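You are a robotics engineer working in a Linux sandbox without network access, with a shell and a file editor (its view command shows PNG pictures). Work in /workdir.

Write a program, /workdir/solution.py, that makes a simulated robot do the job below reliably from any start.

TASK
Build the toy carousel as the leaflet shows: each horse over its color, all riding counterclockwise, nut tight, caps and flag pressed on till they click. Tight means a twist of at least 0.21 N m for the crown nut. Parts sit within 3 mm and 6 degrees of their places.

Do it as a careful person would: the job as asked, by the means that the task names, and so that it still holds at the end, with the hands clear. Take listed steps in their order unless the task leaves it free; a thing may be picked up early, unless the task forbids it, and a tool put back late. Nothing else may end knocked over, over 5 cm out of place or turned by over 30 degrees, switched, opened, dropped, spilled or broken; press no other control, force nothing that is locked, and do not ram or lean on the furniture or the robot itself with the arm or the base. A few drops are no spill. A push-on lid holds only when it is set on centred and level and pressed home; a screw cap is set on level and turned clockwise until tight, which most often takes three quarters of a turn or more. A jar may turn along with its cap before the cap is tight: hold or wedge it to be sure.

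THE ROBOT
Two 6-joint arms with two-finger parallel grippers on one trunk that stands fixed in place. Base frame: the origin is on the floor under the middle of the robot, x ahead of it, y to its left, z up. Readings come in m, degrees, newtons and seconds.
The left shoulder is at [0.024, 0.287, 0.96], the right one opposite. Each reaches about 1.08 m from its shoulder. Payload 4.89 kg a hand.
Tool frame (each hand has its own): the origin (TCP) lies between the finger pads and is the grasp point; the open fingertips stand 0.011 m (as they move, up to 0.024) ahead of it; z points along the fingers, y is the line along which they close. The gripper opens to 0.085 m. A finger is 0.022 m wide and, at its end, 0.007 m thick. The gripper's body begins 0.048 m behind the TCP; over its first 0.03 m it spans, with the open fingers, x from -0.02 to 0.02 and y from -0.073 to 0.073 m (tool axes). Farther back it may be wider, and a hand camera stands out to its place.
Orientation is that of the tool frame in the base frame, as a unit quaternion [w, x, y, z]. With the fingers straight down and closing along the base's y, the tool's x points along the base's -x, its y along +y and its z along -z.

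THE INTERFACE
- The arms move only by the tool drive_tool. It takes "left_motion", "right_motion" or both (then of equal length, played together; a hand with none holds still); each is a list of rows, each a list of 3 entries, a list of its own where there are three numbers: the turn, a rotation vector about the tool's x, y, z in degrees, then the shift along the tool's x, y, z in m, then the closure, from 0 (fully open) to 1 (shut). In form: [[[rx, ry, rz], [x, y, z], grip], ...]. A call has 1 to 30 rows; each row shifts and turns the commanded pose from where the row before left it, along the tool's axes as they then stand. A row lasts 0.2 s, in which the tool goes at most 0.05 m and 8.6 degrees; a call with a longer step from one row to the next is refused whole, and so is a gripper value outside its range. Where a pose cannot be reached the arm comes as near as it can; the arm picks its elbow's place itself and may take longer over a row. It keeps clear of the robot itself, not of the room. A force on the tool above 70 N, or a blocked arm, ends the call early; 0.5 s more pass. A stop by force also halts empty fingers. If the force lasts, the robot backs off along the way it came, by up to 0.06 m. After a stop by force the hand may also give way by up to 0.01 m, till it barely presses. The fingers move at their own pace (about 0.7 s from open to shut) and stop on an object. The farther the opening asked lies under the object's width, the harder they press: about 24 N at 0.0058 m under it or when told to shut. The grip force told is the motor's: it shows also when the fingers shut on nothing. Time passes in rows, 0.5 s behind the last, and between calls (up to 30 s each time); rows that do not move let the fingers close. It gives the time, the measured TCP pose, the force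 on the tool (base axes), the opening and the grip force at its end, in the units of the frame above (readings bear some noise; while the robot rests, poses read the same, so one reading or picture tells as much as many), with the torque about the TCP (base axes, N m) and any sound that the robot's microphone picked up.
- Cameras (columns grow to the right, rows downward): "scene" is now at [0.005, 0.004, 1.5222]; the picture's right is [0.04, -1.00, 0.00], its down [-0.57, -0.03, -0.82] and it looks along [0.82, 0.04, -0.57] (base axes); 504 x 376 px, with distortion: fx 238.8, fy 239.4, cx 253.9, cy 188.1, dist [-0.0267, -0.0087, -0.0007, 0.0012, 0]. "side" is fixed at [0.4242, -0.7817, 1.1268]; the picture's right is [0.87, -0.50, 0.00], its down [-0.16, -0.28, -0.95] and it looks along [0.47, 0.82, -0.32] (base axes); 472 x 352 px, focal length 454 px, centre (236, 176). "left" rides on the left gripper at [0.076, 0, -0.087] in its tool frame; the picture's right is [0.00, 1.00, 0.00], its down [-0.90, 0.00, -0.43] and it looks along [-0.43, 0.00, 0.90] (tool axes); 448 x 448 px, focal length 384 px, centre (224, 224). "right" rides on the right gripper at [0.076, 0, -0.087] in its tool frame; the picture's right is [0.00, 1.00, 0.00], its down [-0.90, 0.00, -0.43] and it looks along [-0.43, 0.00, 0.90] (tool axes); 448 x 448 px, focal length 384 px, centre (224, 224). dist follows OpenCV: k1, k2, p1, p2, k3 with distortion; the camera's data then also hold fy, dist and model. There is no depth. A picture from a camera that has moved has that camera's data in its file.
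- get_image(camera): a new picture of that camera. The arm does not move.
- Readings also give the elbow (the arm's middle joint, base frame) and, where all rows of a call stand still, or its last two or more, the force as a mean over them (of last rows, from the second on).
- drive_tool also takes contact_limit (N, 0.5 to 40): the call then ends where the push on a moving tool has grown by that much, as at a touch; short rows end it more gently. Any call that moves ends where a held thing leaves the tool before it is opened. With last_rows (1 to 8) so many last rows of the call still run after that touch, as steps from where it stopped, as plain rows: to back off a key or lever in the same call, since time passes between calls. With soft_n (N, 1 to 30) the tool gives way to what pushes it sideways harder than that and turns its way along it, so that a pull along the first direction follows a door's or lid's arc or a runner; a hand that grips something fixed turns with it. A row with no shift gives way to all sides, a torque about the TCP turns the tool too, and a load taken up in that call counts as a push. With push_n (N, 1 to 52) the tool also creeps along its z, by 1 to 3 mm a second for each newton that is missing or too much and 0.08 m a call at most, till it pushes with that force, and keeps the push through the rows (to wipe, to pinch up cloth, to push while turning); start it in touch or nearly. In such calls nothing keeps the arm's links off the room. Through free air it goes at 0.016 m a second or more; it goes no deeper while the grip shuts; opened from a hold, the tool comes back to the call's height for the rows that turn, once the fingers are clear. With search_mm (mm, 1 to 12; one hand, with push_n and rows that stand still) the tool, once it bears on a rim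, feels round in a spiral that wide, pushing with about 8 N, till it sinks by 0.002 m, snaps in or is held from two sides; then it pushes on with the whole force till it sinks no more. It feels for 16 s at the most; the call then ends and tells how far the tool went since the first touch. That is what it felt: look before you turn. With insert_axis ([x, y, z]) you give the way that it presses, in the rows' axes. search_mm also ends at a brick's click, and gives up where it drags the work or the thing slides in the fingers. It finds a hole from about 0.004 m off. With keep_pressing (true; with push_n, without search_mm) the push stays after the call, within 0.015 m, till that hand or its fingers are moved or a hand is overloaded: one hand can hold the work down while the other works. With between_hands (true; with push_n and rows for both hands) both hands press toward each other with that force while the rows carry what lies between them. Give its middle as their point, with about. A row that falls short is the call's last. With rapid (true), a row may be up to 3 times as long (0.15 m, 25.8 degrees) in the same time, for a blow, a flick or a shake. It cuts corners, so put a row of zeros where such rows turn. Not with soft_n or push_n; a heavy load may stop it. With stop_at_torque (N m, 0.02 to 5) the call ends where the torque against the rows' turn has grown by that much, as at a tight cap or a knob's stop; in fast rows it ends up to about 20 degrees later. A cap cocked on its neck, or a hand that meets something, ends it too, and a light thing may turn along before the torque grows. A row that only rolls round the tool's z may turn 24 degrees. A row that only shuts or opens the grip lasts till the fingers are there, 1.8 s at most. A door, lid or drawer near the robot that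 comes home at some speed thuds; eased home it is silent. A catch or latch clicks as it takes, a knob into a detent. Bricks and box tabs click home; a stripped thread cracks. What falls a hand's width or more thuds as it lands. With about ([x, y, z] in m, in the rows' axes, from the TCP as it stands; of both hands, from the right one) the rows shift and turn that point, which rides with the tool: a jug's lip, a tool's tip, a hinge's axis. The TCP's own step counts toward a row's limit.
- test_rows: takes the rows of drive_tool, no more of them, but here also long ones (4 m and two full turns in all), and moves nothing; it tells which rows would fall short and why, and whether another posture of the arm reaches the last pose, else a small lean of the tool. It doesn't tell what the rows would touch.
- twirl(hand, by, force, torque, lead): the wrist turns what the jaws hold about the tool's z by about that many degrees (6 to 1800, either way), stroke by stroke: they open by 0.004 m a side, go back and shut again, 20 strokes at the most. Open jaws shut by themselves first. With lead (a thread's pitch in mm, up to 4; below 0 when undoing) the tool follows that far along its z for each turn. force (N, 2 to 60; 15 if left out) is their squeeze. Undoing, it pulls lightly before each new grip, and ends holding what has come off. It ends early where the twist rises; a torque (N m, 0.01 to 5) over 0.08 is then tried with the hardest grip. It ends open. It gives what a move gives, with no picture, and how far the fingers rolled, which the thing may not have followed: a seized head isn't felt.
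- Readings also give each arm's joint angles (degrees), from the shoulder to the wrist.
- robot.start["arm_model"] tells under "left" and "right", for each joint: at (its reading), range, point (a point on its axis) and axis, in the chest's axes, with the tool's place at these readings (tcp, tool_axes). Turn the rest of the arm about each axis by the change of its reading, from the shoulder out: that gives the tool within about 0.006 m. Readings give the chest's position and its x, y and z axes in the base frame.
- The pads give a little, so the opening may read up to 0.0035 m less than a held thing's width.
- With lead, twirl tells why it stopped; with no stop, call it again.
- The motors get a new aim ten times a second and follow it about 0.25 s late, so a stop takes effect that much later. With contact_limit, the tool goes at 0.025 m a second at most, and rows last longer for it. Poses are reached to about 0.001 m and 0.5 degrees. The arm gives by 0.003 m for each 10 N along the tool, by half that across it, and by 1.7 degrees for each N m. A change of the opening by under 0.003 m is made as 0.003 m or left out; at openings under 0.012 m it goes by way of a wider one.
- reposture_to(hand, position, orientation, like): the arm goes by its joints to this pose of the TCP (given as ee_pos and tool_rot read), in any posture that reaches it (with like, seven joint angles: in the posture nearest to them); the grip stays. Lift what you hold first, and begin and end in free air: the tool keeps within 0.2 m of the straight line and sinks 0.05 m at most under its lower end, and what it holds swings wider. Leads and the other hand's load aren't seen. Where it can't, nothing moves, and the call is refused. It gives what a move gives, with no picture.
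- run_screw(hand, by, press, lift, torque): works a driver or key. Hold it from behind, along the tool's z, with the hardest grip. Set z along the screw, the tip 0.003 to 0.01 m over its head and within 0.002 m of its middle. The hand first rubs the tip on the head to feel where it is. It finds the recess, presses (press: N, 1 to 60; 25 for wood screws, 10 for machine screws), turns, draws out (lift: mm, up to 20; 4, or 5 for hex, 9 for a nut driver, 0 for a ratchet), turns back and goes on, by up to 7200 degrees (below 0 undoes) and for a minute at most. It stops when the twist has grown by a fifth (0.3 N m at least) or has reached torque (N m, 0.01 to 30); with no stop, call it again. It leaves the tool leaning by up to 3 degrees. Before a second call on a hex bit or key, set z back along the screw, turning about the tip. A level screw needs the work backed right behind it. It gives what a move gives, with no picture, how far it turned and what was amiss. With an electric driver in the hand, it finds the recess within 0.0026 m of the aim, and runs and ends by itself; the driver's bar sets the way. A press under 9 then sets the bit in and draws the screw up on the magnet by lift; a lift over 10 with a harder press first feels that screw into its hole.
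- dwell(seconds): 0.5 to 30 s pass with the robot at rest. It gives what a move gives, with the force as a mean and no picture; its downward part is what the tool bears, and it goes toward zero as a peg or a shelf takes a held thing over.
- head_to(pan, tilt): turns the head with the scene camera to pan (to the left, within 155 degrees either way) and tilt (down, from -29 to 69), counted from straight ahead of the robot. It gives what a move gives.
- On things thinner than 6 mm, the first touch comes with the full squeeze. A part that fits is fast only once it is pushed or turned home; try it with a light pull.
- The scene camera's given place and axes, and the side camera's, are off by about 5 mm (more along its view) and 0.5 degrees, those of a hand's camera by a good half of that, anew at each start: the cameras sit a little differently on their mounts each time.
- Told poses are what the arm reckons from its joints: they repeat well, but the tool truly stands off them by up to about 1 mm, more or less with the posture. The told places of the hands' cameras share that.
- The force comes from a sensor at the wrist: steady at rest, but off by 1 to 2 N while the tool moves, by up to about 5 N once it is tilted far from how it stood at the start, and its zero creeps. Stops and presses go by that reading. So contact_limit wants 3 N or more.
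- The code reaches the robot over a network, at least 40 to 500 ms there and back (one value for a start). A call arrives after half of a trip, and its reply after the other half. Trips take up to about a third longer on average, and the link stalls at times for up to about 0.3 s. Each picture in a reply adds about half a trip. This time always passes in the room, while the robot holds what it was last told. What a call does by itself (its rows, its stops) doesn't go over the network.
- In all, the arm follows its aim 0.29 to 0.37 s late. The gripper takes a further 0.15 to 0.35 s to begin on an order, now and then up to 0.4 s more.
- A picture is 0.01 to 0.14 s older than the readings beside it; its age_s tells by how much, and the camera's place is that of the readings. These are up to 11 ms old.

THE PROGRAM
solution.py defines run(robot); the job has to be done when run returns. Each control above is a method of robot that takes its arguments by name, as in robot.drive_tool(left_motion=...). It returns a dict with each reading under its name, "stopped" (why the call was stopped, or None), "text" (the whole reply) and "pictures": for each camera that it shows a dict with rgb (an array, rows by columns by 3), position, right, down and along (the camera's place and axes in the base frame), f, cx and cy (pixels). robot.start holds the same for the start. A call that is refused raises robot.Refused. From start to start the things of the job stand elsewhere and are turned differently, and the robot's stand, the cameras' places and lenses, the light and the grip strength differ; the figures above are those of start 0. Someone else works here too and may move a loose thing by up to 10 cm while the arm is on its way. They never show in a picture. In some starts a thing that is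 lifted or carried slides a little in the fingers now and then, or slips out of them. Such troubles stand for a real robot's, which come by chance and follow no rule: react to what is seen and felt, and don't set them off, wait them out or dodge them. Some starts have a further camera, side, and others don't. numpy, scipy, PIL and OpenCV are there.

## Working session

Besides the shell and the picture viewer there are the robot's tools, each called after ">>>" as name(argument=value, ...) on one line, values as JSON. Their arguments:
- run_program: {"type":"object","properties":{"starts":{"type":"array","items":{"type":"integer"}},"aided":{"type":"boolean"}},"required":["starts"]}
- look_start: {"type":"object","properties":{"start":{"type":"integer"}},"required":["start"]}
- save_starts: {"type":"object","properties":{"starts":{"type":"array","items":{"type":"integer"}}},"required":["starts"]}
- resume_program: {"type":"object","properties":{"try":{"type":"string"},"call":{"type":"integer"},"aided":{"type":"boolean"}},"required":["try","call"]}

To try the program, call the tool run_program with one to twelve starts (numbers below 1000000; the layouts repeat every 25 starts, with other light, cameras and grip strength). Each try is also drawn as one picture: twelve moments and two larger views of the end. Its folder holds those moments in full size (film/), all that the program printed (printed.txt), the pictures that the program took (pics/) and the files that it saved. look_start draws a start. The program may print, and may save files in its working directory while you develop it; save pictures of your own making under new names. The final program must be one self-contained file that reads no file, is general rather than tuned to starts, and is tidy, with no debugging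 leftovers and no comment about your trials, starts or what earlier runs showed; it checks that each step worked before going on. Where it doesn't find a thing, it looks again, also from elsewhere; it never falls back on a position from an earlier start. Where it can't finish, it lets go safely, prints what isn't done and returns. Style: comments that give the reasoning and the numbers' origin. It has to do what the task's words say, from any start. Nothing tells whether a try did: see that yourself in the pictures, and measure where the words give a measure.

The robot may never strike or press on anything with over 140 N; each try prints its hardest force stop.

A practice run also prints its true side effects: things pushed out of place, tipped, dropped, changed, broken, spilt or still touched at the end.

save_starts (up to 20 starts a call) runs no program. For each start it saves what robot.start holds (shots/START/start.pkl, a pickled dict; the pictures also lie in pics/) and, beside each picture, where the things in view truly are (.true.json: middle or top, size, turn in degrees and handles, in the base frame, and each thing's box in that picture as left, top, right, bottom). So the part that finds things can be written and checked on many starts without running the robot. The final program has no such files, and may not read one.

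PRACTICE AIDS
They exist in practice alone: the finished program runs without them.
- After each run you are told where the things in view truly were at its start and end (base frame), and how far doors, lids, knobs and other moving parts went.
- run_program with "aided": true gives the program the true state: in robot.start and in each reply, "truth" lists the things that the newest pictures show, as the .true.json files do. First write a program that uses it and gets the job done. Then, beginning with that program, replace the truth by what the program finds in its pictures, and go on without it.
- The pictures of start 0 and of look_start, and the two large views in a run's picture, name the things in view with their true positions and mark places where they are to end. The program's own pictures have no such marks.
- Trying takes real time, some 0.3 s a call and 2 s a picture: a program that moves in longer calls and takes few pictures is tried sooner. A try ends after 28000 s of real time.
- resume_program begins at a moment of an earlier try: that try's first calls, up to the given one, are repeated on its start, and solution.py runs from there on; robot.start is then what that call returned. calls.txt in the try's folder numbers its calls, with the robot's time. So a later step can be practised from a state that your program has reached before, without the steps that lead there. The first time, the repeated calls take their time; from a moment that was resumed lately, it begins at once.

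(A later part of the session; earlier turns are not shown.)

```bash
cd /workdir; cat src/f_look.py
```

```text
# ---------------------------------------------------------------------------------------
# Keeping track: every picture is checked against all that should show in it.
# ---------------------------------------------------------------------------------------

# Tool poses (x, y to the arm's own side, height over the table, heading, tilt) from which a
# hand's camera takes in its half of all that the arms can reach.
LOOKOUTS = ((0.66, 0.14, 0.32, 0, 0), (0.66, 0.44, 0.32, 0, 0), (0.83, 0.42, 0.31, 10, 8),
            (0.82, 0.15, 0.31, -10, 8))
# Headings and tilts that see the deck from all sides, for finding the camera's error.
AROUND = ((-80, 0), (-45, 25), (0, 35), (45, 25), (80, 0), (0, 0))
# No loose part stands taller than 0.115 m.
UNKNOWN_GROUND = np.array([0.8, 0, 0.115, 0.8])


class Lookout:
    def __init__(self, robot, world):
        self.robot, self.world = robot, world

    def others(self, *without):
        return [(p.shape, p.pose) for p in self.world.parts
                if not (p.lost or p in without or p.on and p.on.lost)]

    def anchor(self):
        """The part by which the carousel is seen from above."""
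        return self.world.canopy if self.world.canopy.on else self.world.deck

    def snap(self, arm):
        picture = arm.listen(self.robot.get_image(camera=arm.name))['pictures'][arm.name]
        arm.idle_force = arm.read('wrist_force')
        view = View(picture, arm.eye, arm.read('gripper_width'))
        arm.eye.note(arm.measured(), view.told)
        if arm.eye.table_colour is None:
            arm.eye.learn_table(view.rgb)
        arm.aim = moved(arm.aim, view.tool[:3, 3] - arm.aim[:3, 3])
        cells = self.world.cells
        pixels = view.project(np.dstack([cells, np.full(cells.shape[:2], self.world.table)]))
        is_table = view.sample(view.odds[..., :1], pixels)[..., 0] > 0.6
        self.world.bare |= view.inside(pixels) & is_table
        return view

    def set_level(self, arm):
        """The arms' heights differ by a millimetre or two; all go by the one at work."""
        world = self.world
        for part in world.parts:
            if part.pose is not None:
                part.pose = moved(part.pose, (arm.eye.table_height - world.table) * UP)
        world.table = arm.eye.table_height

    def look(self, arm, *closely):
        """Take a picture and bring all poses up to date. The anchor and the parts named are
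        measured; for other loose things it is enough that they are still there."""
        self.set_level(arm)
        view, anchor = self.snap(arm), self.anchor()
        view.fits = {}
        if arm.load:
            self.measure_grasp(view, arm)
        loose = [p for p in self.world.parts if p.on is None and p is not self.world.deck]
        for part in dict.fromkeys([anchor, *closely, *loose]):
            if not (part.lost or part is arm.load or part.on and part.on.lost) and view.shows(part):
                self.track(view, part, part is anchor or part in closely)
        for part in self.world.parts:
            if part.lost and not part.fallen:
                self.spot(part, [view])
        return view

    def refit(self, view, part, T, closely=True):
        """The part's fit near T, with the play that it has where it is. One picture tells
        little along its line of sight, so heights are taken from what the part rests on."""
        world, others, pivot = self.world, self.others(part), None
        if part is self.anchor():
            # This height is left a little free, so that the errors of arm and camera are
            # the same for the carousel as for the part in the hand.
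            T = moved(T, (world.table - world.deck.pose[2, 3]) * UP)
            free = slack(part, T, 3, 0.8)
        elif part.on is world.rack:
            free, pivot = freedom((1.3, 1.3, 0), (0.5, 0.5, 0)), T[:3, 3]
        elif part.on is world.deck:
            seat = world.deck.pose @ seat_of(part.kind, part.disc)
            T = moved(stood_up(T), np.r_[seat[:2, 3] - T[:2, 3], 0])
            free = slack(part, T, 0.7, 1.5 * (part.kind == 'nut'))
            if part.disc:
                # A pole leans by up to 3 degrees in its hole, with all that is on it.
                free = freedom((1.5, 1.5, 8 * has_heading(part, T)), (0.4, 0.4, 0))
                pivot = (world.deck.pose @ SEATS[part.disc])[:3, 3] + 20 * MM * UP
        else:
            free = slack(part, T, 4, 0)
        # A horse that was half hidden may have been taken for one that looks the other way.
        # On its pole it can swing all the way round, and a flag may roll as it is taken.
        turns, fits = [0] + [180] * (part.kind in ('horse', 'flag')), []
        if part.kind == 'flag' or part.kind == 'horse' and part.on is world.deck:
            turns += [side * turn for turn in range(30, 180, 30) for side in (-1, 1)]
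        for turn in turns if closely else [0]:
            fits.append(Fit([view], part.shape, T @ spin(turn), others, free,
                            16 if closely else 10, pivot))
            enough = 0.6 if turn and part.kind == 'horse' else 0.9
            if max(fit.support for fit in fits) > enough or fits[0].share < 0.4:
                break
        # A pennant seen edge on has no outline to be wrong with, so more edges count for more.
        return max(fits, key=lambda fit: fit.agreement * fit.count ** 0.3)

    def track(self, view, part, closely):
        world = self.world
        if not closely:
            outline = Outline(view, part.shape, part.pose, self.others(part), 4)
            if outline.share < 0.6 or outline.support(part.pose)[0] > 0.45:
                return
        fit = view.fits[part] = self.refit(view, part, part.pose, closely)
        if part is self.anchor():
            if fit.support > (0.5 if fit.count > 50 else 0.85) and fit.count > 20:
                world.relocate(world.deck, fit.pose @ inv(part.pose) @ world.deck.pose)
            elif fit.support < 0.4 and fit.count > 50:
                part.lost = True
        elif fit.support > 0.55 and fit.share > 0.3 and fit.count > 15:
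            world.relocate(part, fit.pose)
        elif fit.support < 0.35 and fit.share > 0.5 and fit.count > 20:
            part.lost = part.on is not world.deck

    def measure_grasp(self, view, arm):
        """Where the held part truly is: as it was taken, or else slid down and turned about
        the closing line. A held pole mirrors what lies under it, so it is placed by feel."""
        part, closing = arm.load, view.tool[:3, 1]
        axes = np.transpose([np.cross(closing, UP), closing, UP])
        others, fits = self.others(part), []
        for slid in (0, 4, 11) if part.kind != 'pole' else ():
            free = freedom((0.5, 5 if slid else 1.5, 0.7), (0.7, 0.5, 3 if slid else 0.5), axes)
            fits.append(Fit([view], part.shape, moved(view.tool @ arm.taken, -slid * MM * UP),
                            others, free, 16, view.tool[:3, 3]))
            if fits[-1].support > 0.65 and fits[-1].strain < 3.5:
                break
        best = max(fits, key=lambda fit: fit.agreement - fit.strain ** 2 / 200, default=None)
        if best:
            view.fits[part] = best
        if best and best.support > 0.5:
            arm.grasp = inv(view.tool) @ best.pose
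        self.world.relocate(part, view.tool @ arm.grasp)

    def rod_top(self, view):
        """The rod's tip. The canopy has some play on the rod, so where it stands in for the
        deck the tip is measured on its own."""
        T = self.world.deck.pose
        if view and self.world.canopy.on:
            fit = Fit([view], ROD_END, T, self.others(self.world.deck),
                      freedom((0, 0, 0), (0.7, 0.7, 0.4)), 6)
            T = fit.pose if fit.support > 0.6 and fit.count > 20 else T
        return put(T, ROD_END.height * UP[None])[0]

    def spot(self, part, views):
        """Search pictures for a part that stands or lies as it did before, but elsewhere."""
        world = self.world
        if part.kind == 'pole' and (part.pose is None or is_upright(part.pose)):
            return False
        carousel = part is world.canopy and part.on
        level = world.table + (STEPS['canopy'][0] * MM if carousel else 0)
        rests = FLAG_RESTS if part.kind == 'flag' else [shift()]
        if part.pose is not None and not is_upright(part.pose):
            rests = [part.pose]
        for view in views:
            fit = search([view], part, self.others(part), level, rests,
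                         15 if part is world.deck and part.pose is None else 0)
            if fit:
                self.found(part, fit.pose)
                return True
        return False

    def found(self, part, T):
        world = self.world
        if part is world.rack and part.pose is None:
            for pole, hole in zip(world.kind('pole'), RACK_HOLES):
                pole.pose, pole.on = T @ hole, part
        if part.pose is None:
            part.pose = T
        elif part is world.rack and T[:3, 0] @ part.pose[:3, 0] < 0:
            world.relocate(part, T @ spin(180))     # its two ends look alike
        elif part is world.canopy and part.on:
            world.relocate(world.deck, moved(world.deck.pose, T[:3, 3] - part.pose[:3, 3]))
        else:
            world.relocate(part, T)
        for other in world.parts:
            if other is part or other.on is part:
                other.lost = other.fallen = False

    def visit(self, arm, target, distance, heading=0.0, tilt=0.0):
        """Bring the arm's camera to bear on a point, if it can get there."""
        T = self.world.viewpoint(arm, target, distance, heading, tilt)
        if T is not None:
            self.world.go(arm, T, WIDE_OPEN)
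        return T is not None

    def tour(self, arm):
        """Goes through the arm's lookouts, yielding at each."""
        for x, y, z, heading, tilt in LOOKOUTS:
            place = (x, -arm.side * y, self.world.table + z)
            self.world.go(arm, tool_at(place, -arm.side * heading, tilt), WIDE_OPEN)
            yield

    def survey(self):
        """Each hand finds its camera's error on the deck, then the parts on its side."""
        world = self.world
        world.caution = [UNKNOWN_GROUND + (0, 0, world.table, 0)]
        for arm in world.arms[::-1]:
            self.adjust(arm)
            views = [self.snap(arm) for _ in self.tour(arm)]
            for part in world.parts:
                if part.lost:
                    self.spot(part, views)
        world.caution = []
        self.find_lost()

    def adjust(self, arm):
        """Calibrates a camera. The views keep wide of the rod and must all agree, as the deck
        may be moved meanwhile."""
        world, deck = self.world, self.world.deck
        for _ in range(4):
            deck.lost = True
            if not any(self.spot(deck, [self.snap(arm)]) for _ in self.tour(arm)):
                continue
            world.caution[1:], views = [deck.posts() + (0, 0, 0, STRAYS)], []
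            for heading, tilt in AROUND:
                if self.visit(arm, deck.pose[:3, 3] + DECK_TOP * UP, 0.29, heading, tilt):
                    views.append(self.snap(arm))
                    if Fit(views[-1:], DECK, deck.pose, [], slack(deck, deck.pose, 6, 6),
                           16).support < 0.55:
                        break
            else:
                T, support = calibrate(arm.eye, views, deck.pose)
                if support > 0.65:
                    arm.eye.table_height = T[2, 3]
                    self.set_level(arm)
                    deck.pose = T
                    return
            arm.eye.error = shift()
        raise Trouble('the deck was not found')

    def find_lost(self):
        """Find all that isn't where it was, the carousel first. Meanwhile the hands stay high."""
        world = self.world
        while lost := [part for part in [self.anchor(), *world.parts] if part.lost]:
            world.caution = [UNKNOWN_GROUND + (0, 0, world.table, 0)]
            try:
                self.find(lost[0])
            finally:
                world.caution = []

    def show(self, point, distance, heading, tilt):
        """The arm that was brought to look at a point; None if neither can."""
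        for arm in sorted(self.world.arms, key=lambda arm: norm(point - arm.base)):
            if self.visit(arm, point, distance, heading, tilt):
                return arm
        return None

    def inspect(self, parts):
        """Measure parts on the deck, from as many sides as it takes to see each one well."""
        parts, misses = sorted(parts, key=lambda part: -part.pose[0, 3]), Counter()
        for heading, tilt in ((0, 10), (50, 10), (-50, 10), (0, 0), (25, 25), (-25, 25)) * 2:
            arm = parts and self.show(parts[0].middle(), 0.22, heading, tilt)
            if not arm:
                continue
            fits = self.look(arm, *parts).fits
            if self.anchor().lost:
                raise Trouble('the carousel is not where it was')
            for part in [part for part in parts if part in fits and fits[part].share > 0.6]:
                misses[part] += fits[part].support < 0.3
                if fits[part].support > 0.6:
                    parts.remove(part)
                elif misses[part] == 4:
                    part.on, part.lost, part.fallen = None, True, True
                    raise Trouble(f'the {part.name} is no longer in its place')

    def review(self):
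        """Look the whole table over, to notice what isn't where it was thought to be."""
        for arm in self.world.arms:
            for _ in self.tour(arm):
                self.look(arm)

    def find(self, part):
        """Look for a part round where it was, from several sides, then all over the table."""
        def sights():
            if part.pose is not None:
                near = np.r_[part.middle()[:2], self.world.table + 0.03]
                for heading, tilt in ((0, -10), (70, 0), (-70, 0), (0, 20)):
                    yield self.show(near, 0.33, heading, tilt)
            for arm in self.world.arms:
                yield from (arm for _ in self.tour(arm))

        for arm in filter(None, sights()):
            view = self.look(arm)
            is_loose = part.kind in STEPS and part.on is not self.world.deck
            if part.lost and is_loose and not self.is_seated(part, view):
                self.examine(part, view)
            if not part.lost:
                return
        raise Trouble(f'the {part.name} was not found')

    def is_seated(self, part, view):
        """A part that slipped when it was on its pin already has slid down to its seat."""
        deck = self.world.deck
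        is_taken = any(p.on is deck and p.disc == part.disc for p in self.world.kind(part.kind))
        if is_taken or part.pose is None or norm(part.pose[:2, 3] - deck.pose[:2, 3]) > 0.1:
            return False
        part.on = deck
        fit = self.refit(view, part, self.world.set_on(part))
        if fit.support > 0.6 and fit.share > 0.4:
            part.pose, part.lost, part.fallen, deck.lost = fit.pose, False, False, False
        else:
            part.on = None
        return not part.lost

    def examine(self, part, view):
        """A fallen part may lie in any way, also on or against other things. One picture can't
        tell how, so a likely patch of its colour is looked at from three sides."""
        world, others, shape = self.world, self.others(part), part.shape
        for blob in stray_blobs(view, part, others, world.table)[:4]:
            # It is a little above what its line of sight would meet without it.
            (colour,), (distance,) = view.trace(blob[None], others)
            level = view.camera[2, 3] + view.rays(blob)[2] * distance
            if colour != 'stripes':
                level = np.clip(level, world.table, world.table + DECK_TOP)
            hints = [Fit([view], shape, T, others, freedom((10, 10, 10), (4, 4, 12)), 16)
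                     for T in guesses(view, part, others, blob, level, attitudes(part), 6)]
            hints = [fit for fit in hints if min(fit.support, fit.ground, fit.share + 0.1) > 0.4]
            if not hints:
                continue
            heart = put(max(hints, key=lambda fit: fit.agreement).pose, shape.heart[None])[0]
            arms = (self.show(heart, 0.2 + shape.radius, heading, tilt)
                    for heading, tilt in ((0, 0), (65, 15), (-65, 15), (30, 25), (-30, 25)))
            views = [self.snap(arm) for arm in islice(filter(None, arms), 3)]
            fit = tumbled((views + [view])[:3], part, others, heart)
            if fit.support > 0.55:
                self.found(part, self.settled(part, fit.pose))
                part.on = None
                return

    def settled(self, part, T):
        """A measured pose, made exact where it is clear how the part must stand."""
        # The column's ends look alike; carried toward the deck, it topples that way.
        onward = unit((self.world.deck.pose - T)[:3, 3] * (1, 1, 0))
        if part.kind == 'column' and T[:3, 2] @ (UP + onward) < 0:
            T = T @ shift(z=COLUMN.height) @ pitch(180)
        if np.radians(lean(T)) * part.shape.radius < 2 * MM:
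            T = stood_up(T)
        # Heights are measured to 2 or 3 mm, so what is that near the table rests on it.
        gap = put(T, part.shape.corners)[:, 2].min() - self.world.table
        return moved(T, -gap * UP) if gap < 3.5 * MM else T
```

```bash
cd /workdir; cat src/c_arm.py; cat src/a_geom.py
```

```text
# ---------------------------------------------------------------------------------------
# The arms.
# ---------------------------------------------------------------------------------------

WIDE_OPEN = 85 * MM
ROW_SHIFT, ROW_TURN = 0.045, 8.0    # a little under what one row of drive_tool may do
CAMERA_PLACE, CAMERA_AXIS = np.array([76, 0, -87]) * MM, np.array([-0.43, 0, 0.903])
GIVE = np.array([0.15, 0.15, 0.3]) * MM     # for each newton, along the tool's axes


def fingertip(opening):
    """How far the tips stand ahead of the TCP: the pads swing on links 57.2 mm long, and
    the tips go from 11 mm (open) to 24 mm (shut)."""
    return np.sqrt((57.2 * MM) ** 2 - (opening / 2 - 4.7 * MM) ** 2) - 33 * MM + max(
        0.0, opening - 34 * MM) * 0.02 - 0.2 * MM


def hand_balls(opening):
    """Balls that cover fingers, links, body and camera (tool frame; measured in pictures
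    that one hand took of the other). The pads are 22 x 37.5 x 7.5 mm."""
    h, t = opening / 2 / MM, fingertip(opening) / MM
    heel, knuckle = (h + 20, t - 49), (52 + min(h, 20) * 0.35, -62 - h * 0.6)
    finger = np.vstack(
        [chain((x, h + 3.75, t - 3.75), (x, h + 3.75, t - 34), 3.75, 5) for x in (-7.5, 0, 7.5)]
        + [chain((0, h + 7, t - 13), (0, h + 7, t - 33), 7, 3)]
        + [chain((x, h + 12, t - 40), (x, *heel), 7.5, 2) for x in (-6, 6)]
        + [chain((x, *heel), (x, *knuckle), 8, 4)[1:] for x in (-6, 6)]
        + [chain((x, h + 8, t - 44), (x, 12.7, -77), 6.5, 5) for x in (-13, 13)]
        + [[(0, 10, -66, 18), (0, 24, -82, 21)]])
    body = [chain((0, 0, -110), (0, 0, -260), 40, 6),
            [(-38, 0, -102, 23), (81, 0, -100, 21), (55, 0, -114, 16)]]
    return np.vstack([finger, finger * (1, -1, 1, 1), *body]) * MM


def finger_shape(opening):
    """What the fingers hide from their own camera, a little oversize except at the pads."""
    h, t = opening / 2 / MM, fingertip(opening) / MM
    solids = []
    for s in (-1, 1):
        solids.append(box((-11, 11), sorted((s * h, s * (h + 9))), (t - 39, t + 0.5), 'finger'))
        for x, inner, outer, front, back in (
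                (9, h + 5, h + 16, t - 5, t - 36), (14, h + 4, h + 30, t - 33, t - 60),
                (21, h + 0.5, h + 16, t - 36, t - 60), (15, h + 4, h / 2 + 48, t - 47, t - 80),
                (21, min(h, 6), 76, -48, -70)):
            solids.append(box((-x, x), sorted((s * inner, s * outer)), (back, front), 'finger'))
    return Shape(solids)


class Arm:
    """One arm: its kinematics, and its motions as lists of tool poses."""

    def __init__(self, robot, name):
        self.robot, self.name, self.reading = robot, name, robot.start
        self.side = 1 if name == 'right' else -1
        model = robot.start['arm_model'][name]
        joint, axis = np.array(model['point']), np.array(model['axis'])
        self.base = joint[0] + robot.start['chest position']
        self.limits = np.delete(model['range'], 2, axis=0)
        link = np.diff(np.vstack([joint, model['tcp']]), axis=0)
        self.upper, self.fore = norm(np.cross(link[2:4], axis[1]))
        self.offset = abs((joint[5] - joint[0]) @ axis[1])
        self.wrist = abs(link[5] @ axis[5])
        self.hand = norm(np.cross(link[5] + link[6], axis[5]))
        self.aim = self.measured()    # rows count from the commanded pose, so it is kept here
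        self.opening = min(self.read('gripper_width'), WIDE_OPEN)
        self.load = None              # the part in the fingers,
        self.grasp = None             # its pose in the tool frame,
        self.taken = None             # that pose as it was when the fingers shut,
        self.width = None             # and the opening that it keeps them at
        self.origin = None            # where that part was taken, and from what
        self.idle_force = np.zeros(3)     # what the wrist read when the hand was last free
        self.clicks = 0
        self.eye = Eye()

    def read(self, what):
        return np.array(self.reading[f'{self.name}_{what}'])

    def measured(self):
        turn = Rotation.from_quat(np.roll(self.read('tool_rot'), -1))
        return pose(turn.as_rotvec(degrees=True), self.read('ee_pos'))

    def height(self, T):
        """How far the held part is above the pose T."""
        return (self.measured() @ self.grasp)[2, 3] - T[2, 3]

    def unloaded(self):
        """The commanded pose, raised to where the tool is: there it presses no more."""
        return moved(self.aim, (self.read('ee_pos')[2] - self.aim[2, 3]) * UP)

    def joints(self, T):
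        """The six joint angles for tool poses, elbow up; the elbow's is nan out of reach."""
        x, z = T[..., :3, 0], T[..., :3, 2]
        wrist = T[..., :3, 3] - self.hand * z - self.base
        with np.errstate(invalid='ignore'):
            swing = (np.arctan2(wrist[..., 1], wrist[..., 0])
                     - self.side * np.arcsin(self.offset / norm(wrist[..., :2])))
            ahead = np.stack([np.cos(swing), np.sin(swing), 0 * swing], -1)
            across = np.cross(UP, ahead)
            link = unit(np.cross(z, across))
            end = wrist - self.wrist * link
            u, v = (end * ahead).sum(-1), end[..., 2]
            elbow = np.arccos((u * u + v * v - self.upper ** 2 - self.fore ** 2)
                              / (2 * self.upper * self.fore))
        shoulder = np.arctan2(u, v) - np.arctan2(self.fore * np.sin(elbow),
                                                 self.upper + self.fore * np.cos(elbow))
        nod = shoulder + elbow + np.arctan2(link[..., 2], (link * ahead).sum(-1))
        sway = np.pi / 2 - self.side * np.arcsin(np.clip((z * across).sum(-1), -1, 1))
        roll = np.arctan2((np.cross(x, link) * z).sum(-1), -(link * x).sum(-1))
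        return np.degrees(np.stack(
            [self.side * swing, shoulder, elbow, nod, sway, self.side * roll], -1))

    def posture(self, joints):
        """The tool poses for joint angles, and the middles of balls along the outer arm."""
        swing, shoulder, elbow, nod, sway, roll = np.moveaxis(np.radians(joints), -1, 0)[..., None]
        ahead = np.cos(swing) * (1, 0, 0) + np.sin(swing) * (0, self.side, 0)
        across = np.cross(UP, ahead)
        fore = np.sin(shoulder + elbow) * ahead + np.cos(shoulder + elbow) * UP
        end = self.base + self.upper * (np.sin(shoulder) * ahead + np.cos(shoulder) * UP)
        end = end + self.fore * fore
        link = np.cos(nod - shoulder - elbow) * ahead + np.sin(nod - shoulder - elbow) * UP
        z = np.sin(sway) * np.cross(across, link) + self.side * np.cos(sway) * across
        x = -np.cos(roll) * link - self.side * np.sin(roll) * np.cross(z, link)
        knee = end + self.side * self.offset * across
        wrist = knee + self.wrist * link
        T = pose(place=wrist + self.hand * z)
        T[..., :3, :3] = np.stack([x, np.cross(z, x), z], -1)
        return T, np.stack([end - 0.16 * fore, end - 0.08 * fore, end, (end + knee) / 2, knee,
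                            (knee + wrist) / 2, wrist], -2)

    def reaches(self, joints):
        """Within the ranges, the elbow not straight, the wrist away from its singular pose."""
        inside = (joints > self.limits[:, 0] + 4) & (joints < self.limits[:, 1] - 4)
        return inside.all(-1) & (joints[..., 2] > 9) & (abs(joints[..., 4] - 90) < 65)

    def listen(self, reply):
        """Counts the push fits that go home, less those that are pulled off again."""
        sounds = ' '.join(line for line in reply['text'].split('\n') if 'heard' in line)
        self.clicks += ('snap' in sounds or 'click' in sounds) - ('pop' in sounds)
        return reply

    def note(self, reading):
        self.reading = self.listen(reading)
        return reading['stopped']

    def holds(self):
        return (self.read('gripper_width') > self.width - 4 * MM
                and 'left the tool' not in (self.reading['stopped'] or ''))

    def play(self, poses=(), rest=2, touch=None):
        """Drive through the poses, then rest: the arm follows about 0.35 s late. With touch
        (N) it stops at a contact of that force, and tells whether it did."""
        closure = float(np.clip(1 - self.opening / WIDE_OPEN, 0, 1))
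        poses = [self.aim, *poses]
        poses = np.array(poses + [poses[-1]] * rest)
        steps = inv(poses[:-1]) @ poses[1:]
        rows = [[turn.tolist(), step[:3, 3].tolist(), closure]
                for turn, step in zip(turn_of(steps), steps)]
        for chunk in np.array_split(np.arange(len(rows)), -(-len(rows) // 30)):
            stop = self.note(self.robot.drive_tool(
                **{self.name + '_motion': [rows[i] for i in chunk]},
                **({'contact_limit': touch} if touch else {})))
            self.aim = poses[chunk[-1] + 1]
            if self.load and not self.holds():
                stop = f'the {self.load.name} slipped out of the fingers'
            elif stop and 'as much as was asked' in stop:
                # The commanded pose stays on its line, as far along as the tool got.
                ahead = self.read('ee_pos') - poses[:, :3, 3]
                row, way = norm(ahead).argmin(), unit(ahead[0] - ahead[-1])
                self.aim = moved(poses[row], way * (ahead[row] @ way))
                return True
            if stop or 'out of reach' in self.reading['text']:
                self.aim = self.measured()
                raise Trouble(stop or 'a pose was out of reach')
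        return False

    def feel_for_hole(self):
        """The robot's own spiral search, straight down; the grip stays shut."""
        self.note(self.robot.drive_tool(
            **{self.name + '_motion': [[[0, 0, 0], [0, 0, 0], 1]] * 3},
            push_n=10, search_mm=5, insert_axis=(-self.aim[2, :3]).tolist()))
        self.aim = self.measured()
        if not self.holds():
            raise Trouble(f'the {self.load.name} slipped out of the fingers')

    def nudge(self, by, step=ROW_SHIFT, touch=None):
        return self.play(self.line(moved(self.aim, by), step), touch=touch)

    def line(self, goal, step=ROW_SHIFT, start=None):
        """Poses on the straight way to goal."""
        start = self.aim if start is None else start
        turn, way = turn_of(inv(start) @ goal), goal[:3, 3] - start[:3, 3]
        count = int(max(norm(way) / step, norm(turn) / ROW_TURN)) + 1
        s = np.arange(1, count + 1)[:, None] / count
        return list(moved(start @ pose(s * turn), s * way))

    def sweep(self, first, last):
        """Joint angles on the straight way between two postures, a row apart. Going by the
        joints keeps the way within reach and never winds the wrist past its stops."""
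        T = self.posture(np.linspace(first, last, 21))[0]
        steps = inv(T[:-1]) @ T[1:]
        pace = max(norm(steps[:, :3, 3]).max() / ROW_SHIFT, norm(turn_of(steps)).max() / ROW_TURN)
        return np.linspace(first, last, int(20 * pace) + 2)[1:]

    def through(self, postures, start):
        """Poses that lead from start through the postures."""
        poses = [start]
        for joints in postures:
            poses += self.line(self.posture(joints)[0], start=poses[-1])
        return poses[1:]

    def set_opening(self, opening):
        """A row that only moves the fingers lasts till they are there."""
        self.opening = opening
        self.play(rest=1)
"""Builds the toy carousel: column, poles, horses, caps, canopy, crown nut and flag.

The hand cameras find the parts by fitting their shapes to the pictures. For each part a hand
and a grasp are planned that suit both its place on the table and its seat; where there is
none, the part is first set down in between. Over the seat, pin and held part are measured in
one picture, and the last millimetres are done by feel. After each step the program looks
again, and goes on from whatever it then finds.
"""

from collections import Counter
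from functools import cached_property
from itertools import islice, product

import cv2
import numpy as np
from scipy.ndimage import gaussian_filter1d
from scipy.spatial.transform import Rotation

MM = 1e-3
UP = np.array([0.0, 0.0, 1.0])


# ---------------------------------------------------------------------------------------
# Poses are 4 x 4 matrices (or stacks of them), lengths metres, angles degrees.
# ---------------------------------------------------------------------------------------

def pose(turn=(0, 0, 0), place=(0, 0, 0)):
    """A pose from a rotation vector (or a stack of them) and a position."""
    turn, place = np.broadcast_arrays(np.asarray(turn, float), np.asarray(place, float))
    T = np.zeros(turn.shape[:-1] + (4, 4))
    R = Rotation.from_rotvec(np.radians(turn).reshape(-1, 3)).as_matrix()
    T[..., :3, :3] = R.reshape(turn.shape + (3,))
    T[..., :3, 3] = place
    T[..., 3, 3] = 1
    return T


def shift(x=0.0, y=0.0, z=0.0):
    return pose(place=(x, y, z))


def spin(angle):
    return pose(np.multiply.outer(angle, UP))


def pitch(angle):
    return pose(np.multiply.outer(angle, (0, 1, 0)))


def moved(T, by):
    """The pose T, shifted in the base frame."""
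    T = T.copy()
    T[..., :3, 3] += by
    return T


def inv(T):
    return np.linalg.inv(T)


def put(T, points):
    """Points (n x 3) of a body, where the pose (or each of the poses) T puts them."""
    return points @ np.swapaxes(T[..., :3, :3], -1, -2) + T[..., None, :3, 3]


def turn_of(T):
    return Rotation.from_matrix(T[..., :3, :3]).as_rotvec(degrees=True)


def norm(v):
    return np.linalg.norm(v, axis=-1)


def unit(v):
    return v / np.maximum(norm(v)[..., None], 1e-12)


def wrap(angle):
    return (angle + 180) % 360 - 180


def bearing(v):
    return np.degrees(np.arctan2(v[..., 1], v[..., 0]))


def lean(T):
    """The angle between a body's z axis and the vertical."""
    return np.degrees(np.arccos(np.clip(T[..., 2, 2], -1, 1)))


def is_upright(T):
    """A part that leans by more than 8 degrees has fallen."""
    return lean(T) < 8


def stood_up(T, up=UP):
    """The nearest pose to T in which the body's direction up points upward."""
    now = T[:3, :3] @ unit(up)
    axis = unit(np.cross(now, UP)) if now[2] > -0.9999 else T[:3, 0]
    angle = np.degrees(np.arccos(np.clip(now[2], -1, 1)))
    return pose(axis * angle, T[:3, 3]) @ moved(T, -T[:3, 3])


def grid(low, high, step):
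    return np.stack(np.meshgrid(*(np.arange(a, b, step) for a, b in zip(low, high))), -1)


def chain(a, b, radius, count):
    """Balls (x, y, z, radius) in a row from a to b."""
    return np.c_[np.linspace(a, b, count), np.full(count, radius)]


# The tool with its fingers straight down, closing along the base's y.
DOWN = pitch(180)


def tool_at(place, heading=0.0, tilt=0.0):
    """The tool at a place; its fingers swing by tilt from straight down toward heading."""
    return moved(spin(heading) @ pitch(-np.asarray(tilt)) @ DOWN, place)


class Trouble(Exception):
    """A step did not work; the caller looks again and tries anew."""
```

```bash
cd /workdir; ls runs | tail -30; ls runs/046_start162; cat runs/046_start162/printed.txt; cat dev/hook.py; cat dev/resume.py; cat dev/resume.txt; cat dev/drops.py; cat dev.sh build.sh
```

```text
042_start140
043_start140
044_start140
045_start146
045_start147
045_start148
045_start149
045_start150
045_start151
045_start152
045_start153
045_start154
045_start155
045_start156
045_start157
046_start158
046_start159
046_start160
046_start161
046_start162
046_start163
046_start164
046_start165
046_start166
046_start167
046_start168
046_start169
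047_start162
048_start162
049_start162
calls.txt
film
film.png
pics
printed.txt
solution.py
Not done: cap (1 of 5).


# ---- DEV HOOK (not part of the final program) ----
import pickle, time as _time, copy as _copy
_print = print
np.set_printoptions(precision=1, suppress=True, linewidth=200)
_log = open('dev.txt', 'w'); _states = open('states.pkl', 'wb'); _G = dict(n=0, t=0, truth=None)
def LOG(*a): _print('%6.1f' % _G['t'], *a, file=_log, flush=True)
def _wrap(cls, name, before=None, after=None):
    f = getattr(cls, name)
    def g(self, *a, **k):
        if before: before(self, *a, **k)
        t = _time.process_time(); r = f(self, *a, **k)
        if after: after(self, r, _time.process_time() - t, *a, **k)
        return r
    setattr(cls, name, g)
def _nm(p): return p.name + ('@' + p.disc if p.disc and p.kind != 'horse' else '')
def _true(p):
    c = [a for a in _G['truth'] or [] if p.kind in a['name'] and (p.kind not in ('horse', 'pole') or a['name'] == {'horse': 'carousel horse', 'pole': 'horse pole'}[p.kind])]
    if not c or p.pose is None: return ''
    a = min(c, key=lambda a: norm(np.array(a['centre']) - p.middle()))
    return ' E%s t%s' % ((p.middle() - a['centre']) / MM, a['tilt']) + (' y%.0f' % wrap(bearing(p.pose[:2, 0]) - a['yaw']) if p.kind in ('horse', 'deck') else '')
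class _Robot:
    def __init__(s, r): s.r = r; s.start = r.start; s.Refused = r.Refused; s.calls = 0
    def __getattr__(s, name):
        def call(**k):
            r = getattr(s.r, name)(**k); s.calls += 1
            _G['t'] = r.get('time_s', _G['t'])
            if _G['t'] > _G.get('limit', 3600): raise RuntimeError('dev time limit')
            if name == 'get_image': _G['truth'] = r.get('truth'); _G['pic'] = r['pictures'][k['camera']]
            extra = [l for l in r['text'].split('\n') if not l.startswith(('left_', 'right_', 'time_s', 'chest', 'head pan')) and 'joints allow' not in l and 'as much as was asked' not in l and l.strip()]
            if name != 'get_image' and extra: LOG('   |', s.calls, name, ' / '.join(extra)[:400])
            return r
        return call
def _snap(self, view, dt, arm):
    _G['n'] += 1; w = self.world; p = dict(_G['pic']); p['png'] = cv2.imencode('.png', p.pop('rgb')[:, :, ::-1])[1]
    pickle.dump(dict(n=_G['n'], t=_G['t'], arm=arm.name, pic=p, truth=_G['truth'], eye=dict(arm.eye.__dict__), width=float(arm.read('gripper_width')), table=w.table,
                     load=arm.load and w.parts.index(arm.load), grasp=arm.grasp, parts=[dict(pose=q.pose, lost=q.lost, fallen=q.fallen, on=q.on and w.parts.index(q.on), disc=q.disc, fast=q.fast) for q in w.parts]), _states); _states.flush()
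_wrap(Lookout, 'snap', after=_snap)
def _look0(self, arm, *c): _G['before'] = {p: p.pose for p in self.world.parts}; _G['grasp'] = arm.grasp
def _look(self, view, dt, arm, *c):
    out = []
    for p, f in view.fits.items():
        d = (p.middle() - put(_G['before'][p], p.shape.middle[None])[0]) / MM if p is not arm.load else (arm.grasp[:3, 3] - _G['grasp'][:3, 3]) / MM
        out.append('%s%s s%.2f h%.2f n%d d%s l%.1f%s%s' % ('*' if p is arm.load else '', _nm(p), f.support, f.share, f.count, d, lean(p.pose), _true(p), ' LOST' if p.lost else ''))
    LOG('  look#%d' % _G['n'], arm.name[0], 'c%d' % self.robot.calls, '%.1fs' % dt, ' ; '.join(out))
_wrap(Lookout, 'look', _look0, _look)
_wrap(Lookout, 'found', after=lambda s, r, dt, p, T: LOG('  found#%d' % _G['n'], _nm(p), T[:3, 3] / MM, 'lean %.0f' % lean(T), _true(p)))
_wrap(Lookout, 'adjust', after=lambda s, r, dt, arm: LOG('adjust', arm.name, turn_of(arm.eye.error), arm.eye.error[:3, 3] / MM, s.world.deck.pose[:3, 3] / MM, _true(s.world.deck)))
_wrap(Lookout, 'find', lambda s, p: LOG('FIND', _nm(p)))
_wrap(Lookout, 'rod_top', after=lambda s, r, dt, v: LOG('    rod', (r - put(s.world.deck.pose, ROD_END.height * UP[None])[0]) / MM) if v and s.world.canopy.on and _G.get('rod') != _G['n'] and not _G.update(rod=_G['n']) else 0)
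_wrap(Job, 'choose', after=lambda s, r, dt, k, l: LOG('PLAN none', k, '%.0fs' % dt) if r[0] is None else LOG('PLAN', r[0].part.name, r[1], r[0].arm.name, 'cost %.1f' % r[0].cost, 'relay' * r[0].is_relay, 'tilt %.0f/%.0f' % (180 - lean(r[0].part.pose @ inv(r[0].grasp)), 180 - lean(r[0].to @ inv(r[0].grasp))), '%.1fs' % dt))
_wrap(Job, 'put_down', lambda s, a, to: LOG('  PUT DOWN', a.load.name, to[:3, 3] / MM)); _wrap(Job, 'true_up', after=lambda s, r, dt: dt > 0.01 and LOG('TRUE UP', r)); _wrap(Job, 'set_right', after=lambda s, r, dt, p: r and LOG('SET RIGHT', _nm(p))); _wrap(Job, 'pick', after=lambda s, r, dt, m: LOG('  picked w%.1f' % (m.arm.width / MM)))
for _n in ('press', 'tighten'): _wrap(Job, _n, lambda s, p, n=_n: LOG(n.upper(), _nm(p)))
def _lower0(s, arm, seat, entry, tool): _G['low'] = (seat, entry, arm)
_wrap(Job, 'lower', _lower0, lambda s, r, *a: _G.update(low=None)); _wrap(Job, 'empty_hands', lambda s: _G.update(low=None))
def _play(arm, r, dt, poses=(), rest=2, touch=None):
    if _G.get('low') and touch:
        seat, entry, _ = _G['low']; T = arm.measured() @ arm.grasp
        LOG('    down%d' % touch, 'touch' if r else 'free', 'h %.1f' % ((T[2, 3] - seat[2, 3]) / MM), 'xy-entry', (T[:2, 3] - entry[:2, 3]) / MM, 'xy-seat', (T[:2, 3] - seat[:2, 3]) / MM, 'F', arm.read('wrist_force'))
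    elif _G.get('low') and len(poses) == 16 and not touch:
        seat, entry, _ = _G['low']; T = arm.measured() @ arm.grasp; LOG('    wiggle h %.1f' % ((T[2, 3] - seat[2, 3]) / MM), 'F', arm.read('wrist_force'))
    elif rest == 3 or (touch and r): LOG('    push' if rest == 3 else '    touch', 'z %.1f' % (arm.measured()[2, 3] / MM), 'F', arm.read('wrist_force'))
_wrap(Arm, 'play', after=_play)
_wrap(Arm, 'feel_for_hole', after=lambda a, r, dt: LOG('    search h %.1f' % (a.height(_G['low'][0]) / MM)))
def print(*a, **k):
    _print(*a, **k)
    if 'file' not in k: LOG('PRINT', *a)
_run = run
def run(robot):
    _G['robot'] = r = _Robot(robot); _run(r); LOG('END cpu %.0f' % _time.process_time())
    for c in ('scene', 'side'):
        try: t = robot.get_image(camera=c).get('truth'); pickle.dump(t, open(f'end_{c}.pkl', 'wb'))
        except Exception: pass
_wrap(Job, 'swing', after=lambda s, r, dt, p, a: LOG('SWING', _nm(p), r, np.array(list(a)), '%.0fs' % dt))


# ---- DEV: go on from a saved state ----
def _load_states(run):
    f = open(f'/workdir/runs/{run}/states.pkl', 'rb'); S = {}
    while True:
        try: s = pickle.load(f)
        except Exception: return S
        S[s['n']] = s
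_run2 = run
def run(robot):
    name, n, limit = open('/workdir/dev/resume.txt').read().split(); _G['limit'] = float(limit); n = int(n); S = _load_states(name)
    first = pickle.load(open(f'/workdir/shots/{int(name.split("start")[1]) % 25}/start.pkl', 'rb'))
    robot.start.setdefault('arm_model', first['arm_model'])
    if 'left_ee_pos' not in robot.start: robot.start.update({k: v for k, v in robot.dwell(seconds=0.5).items() if k != 'pictures'})
    def survey(self):
        w = self.world; s = S[n + 1]; w.table = s['table']
        for arm in w.arms: arm.eye.__dict__.update([S[k] for k in S if k <= n and S[k]['arm'] == arm.name][-1]['eye'])
        for p, d in zip(w.parts, s['parts']):
            p.__dict__.update(d); p.on = None if d['on'] is None else w.parts[d['on']]
        w.bare[(w.cells[..., 0] > 0.6) & (w.cells[..., 0] < 1.0) & (abs(w.cells[..., 1]) < 0.45)] = True
    Lookout.survey = survey
    for step in ('true_up', 'bring_near'):
        def guard(self, f=getattr(Job, step)): return True if self.world.canopy.on else f(self)
        setattr(Job, step, guard)
    _run2(robot)
027_start102 94 2600


# ---- DEV: lets parts go in mid-carry, to practise the recovery ----
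_ODDS = dict(column=0.2, pole=0.06, horse=0.1, cap=0.1, canopy=0.15, nut=0.25, flag=0.2)
def _picked(s, r, dt, m):
    if 'rng' not in _G: _G['rng'] = np.random.default_rng(int(abs(s.world.arms[0].eye.error[0, 3]) * 1e9)); _G['dropped'] = set()
    if m.part not in _G['dropped'] and _G['rng'].uniform() < _ODDS.get(m.part.kind, 0): _G['drop'] = m.arm; _G['dropped'].add(m.part)
_wrap(Job, 'pick', after=_picked)
_play0 = Arm.play
def _dropping(arm, poses=(), rest=2, touch=None):
    if _G.get('drop') is not arm or len(poses) < 3 or not arm.load: return _play0(arm, poses, rest, touch)
    _G['drop'] = None; k = int(min(_G['rng'].integers(3, 13), len(poses)))
    P = np.array([arm.aim, *poses[:k]]); st = inv(P[:-1]) @ P[1:]; o = 1 - min(arm.width + 0.014, 0.085) / 0.085
    rows = [[t.tolist(), s[:3, 3].tolist(), 1.0 if i < k - 2 else float(o)] for i, (t, s) in enumerate(zip(turn_of(st), st))] + [[[0, 0, 0], [0, 0, 0], float(o)]] * 4
    arm.note(arm.robot.drive_tool(**{arm.name + '_motion': rows})); arm.aim = arm.measured()
    LOG('DROP', _nm(arm.load), 'row', k, 'of', len(poses), (arm.aim @ arm.grasp)[:3, 3] / MM)
    arm.reading = dict(arm.reading, stopped='left the tool')
    raise Trouble('dropped on purpose')
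Arm.play = _dropping
_wrap(Planner, 'make_room', after=lambda s, r, dt, p: LOG('MAKE ROOM', _nm(p), r and (_nm(r.part), r.to[:3, 3] / MM), '%.0fs' % dt))
_tumbled = tumbled
def tumbled(views, part, others, point):
    t = _time.process_time(); f = _tumbled(views, part, others, point)
    LOG('  tumbled#%d' % _G['n'], len(views), 's%.2f a%.2f g%.2f h%.2f' % (f.support, f.agreement, f.ground, f.share), f.pose[:3, 3] / MM, 'l%.0f' % lean(f.pose), '%.0fs' % (_time.process_time() - t)); return f
_wrap(Planner, 'stroke', after=lambda s, r, dt, p: LOG('SHOVE', _nm(p), r and (r[0].name, r[1][:3, 3] / MM, (r[2] - r[1])[:3, 3] / MM, 'tilt %.0f' % (180 - lean(r[1])))))
_wrap(Job, 'uncover', after=lambda s, r, dt: r and LOG('UNCOVER'))
#!/bin/sh
cd /workdir; ./build.sh src/[a-y]_*.py dev/hook.py "$@"
#!/bin/sh
# usage: build.sh files... -> solution.py
cd /workdir; cat "$@" > solution.py; python -m pyflakes solution.py 2>/dev/null; python -c "import ast;ast.parse(open('solution.py').read())"; wc -l solution.py
```

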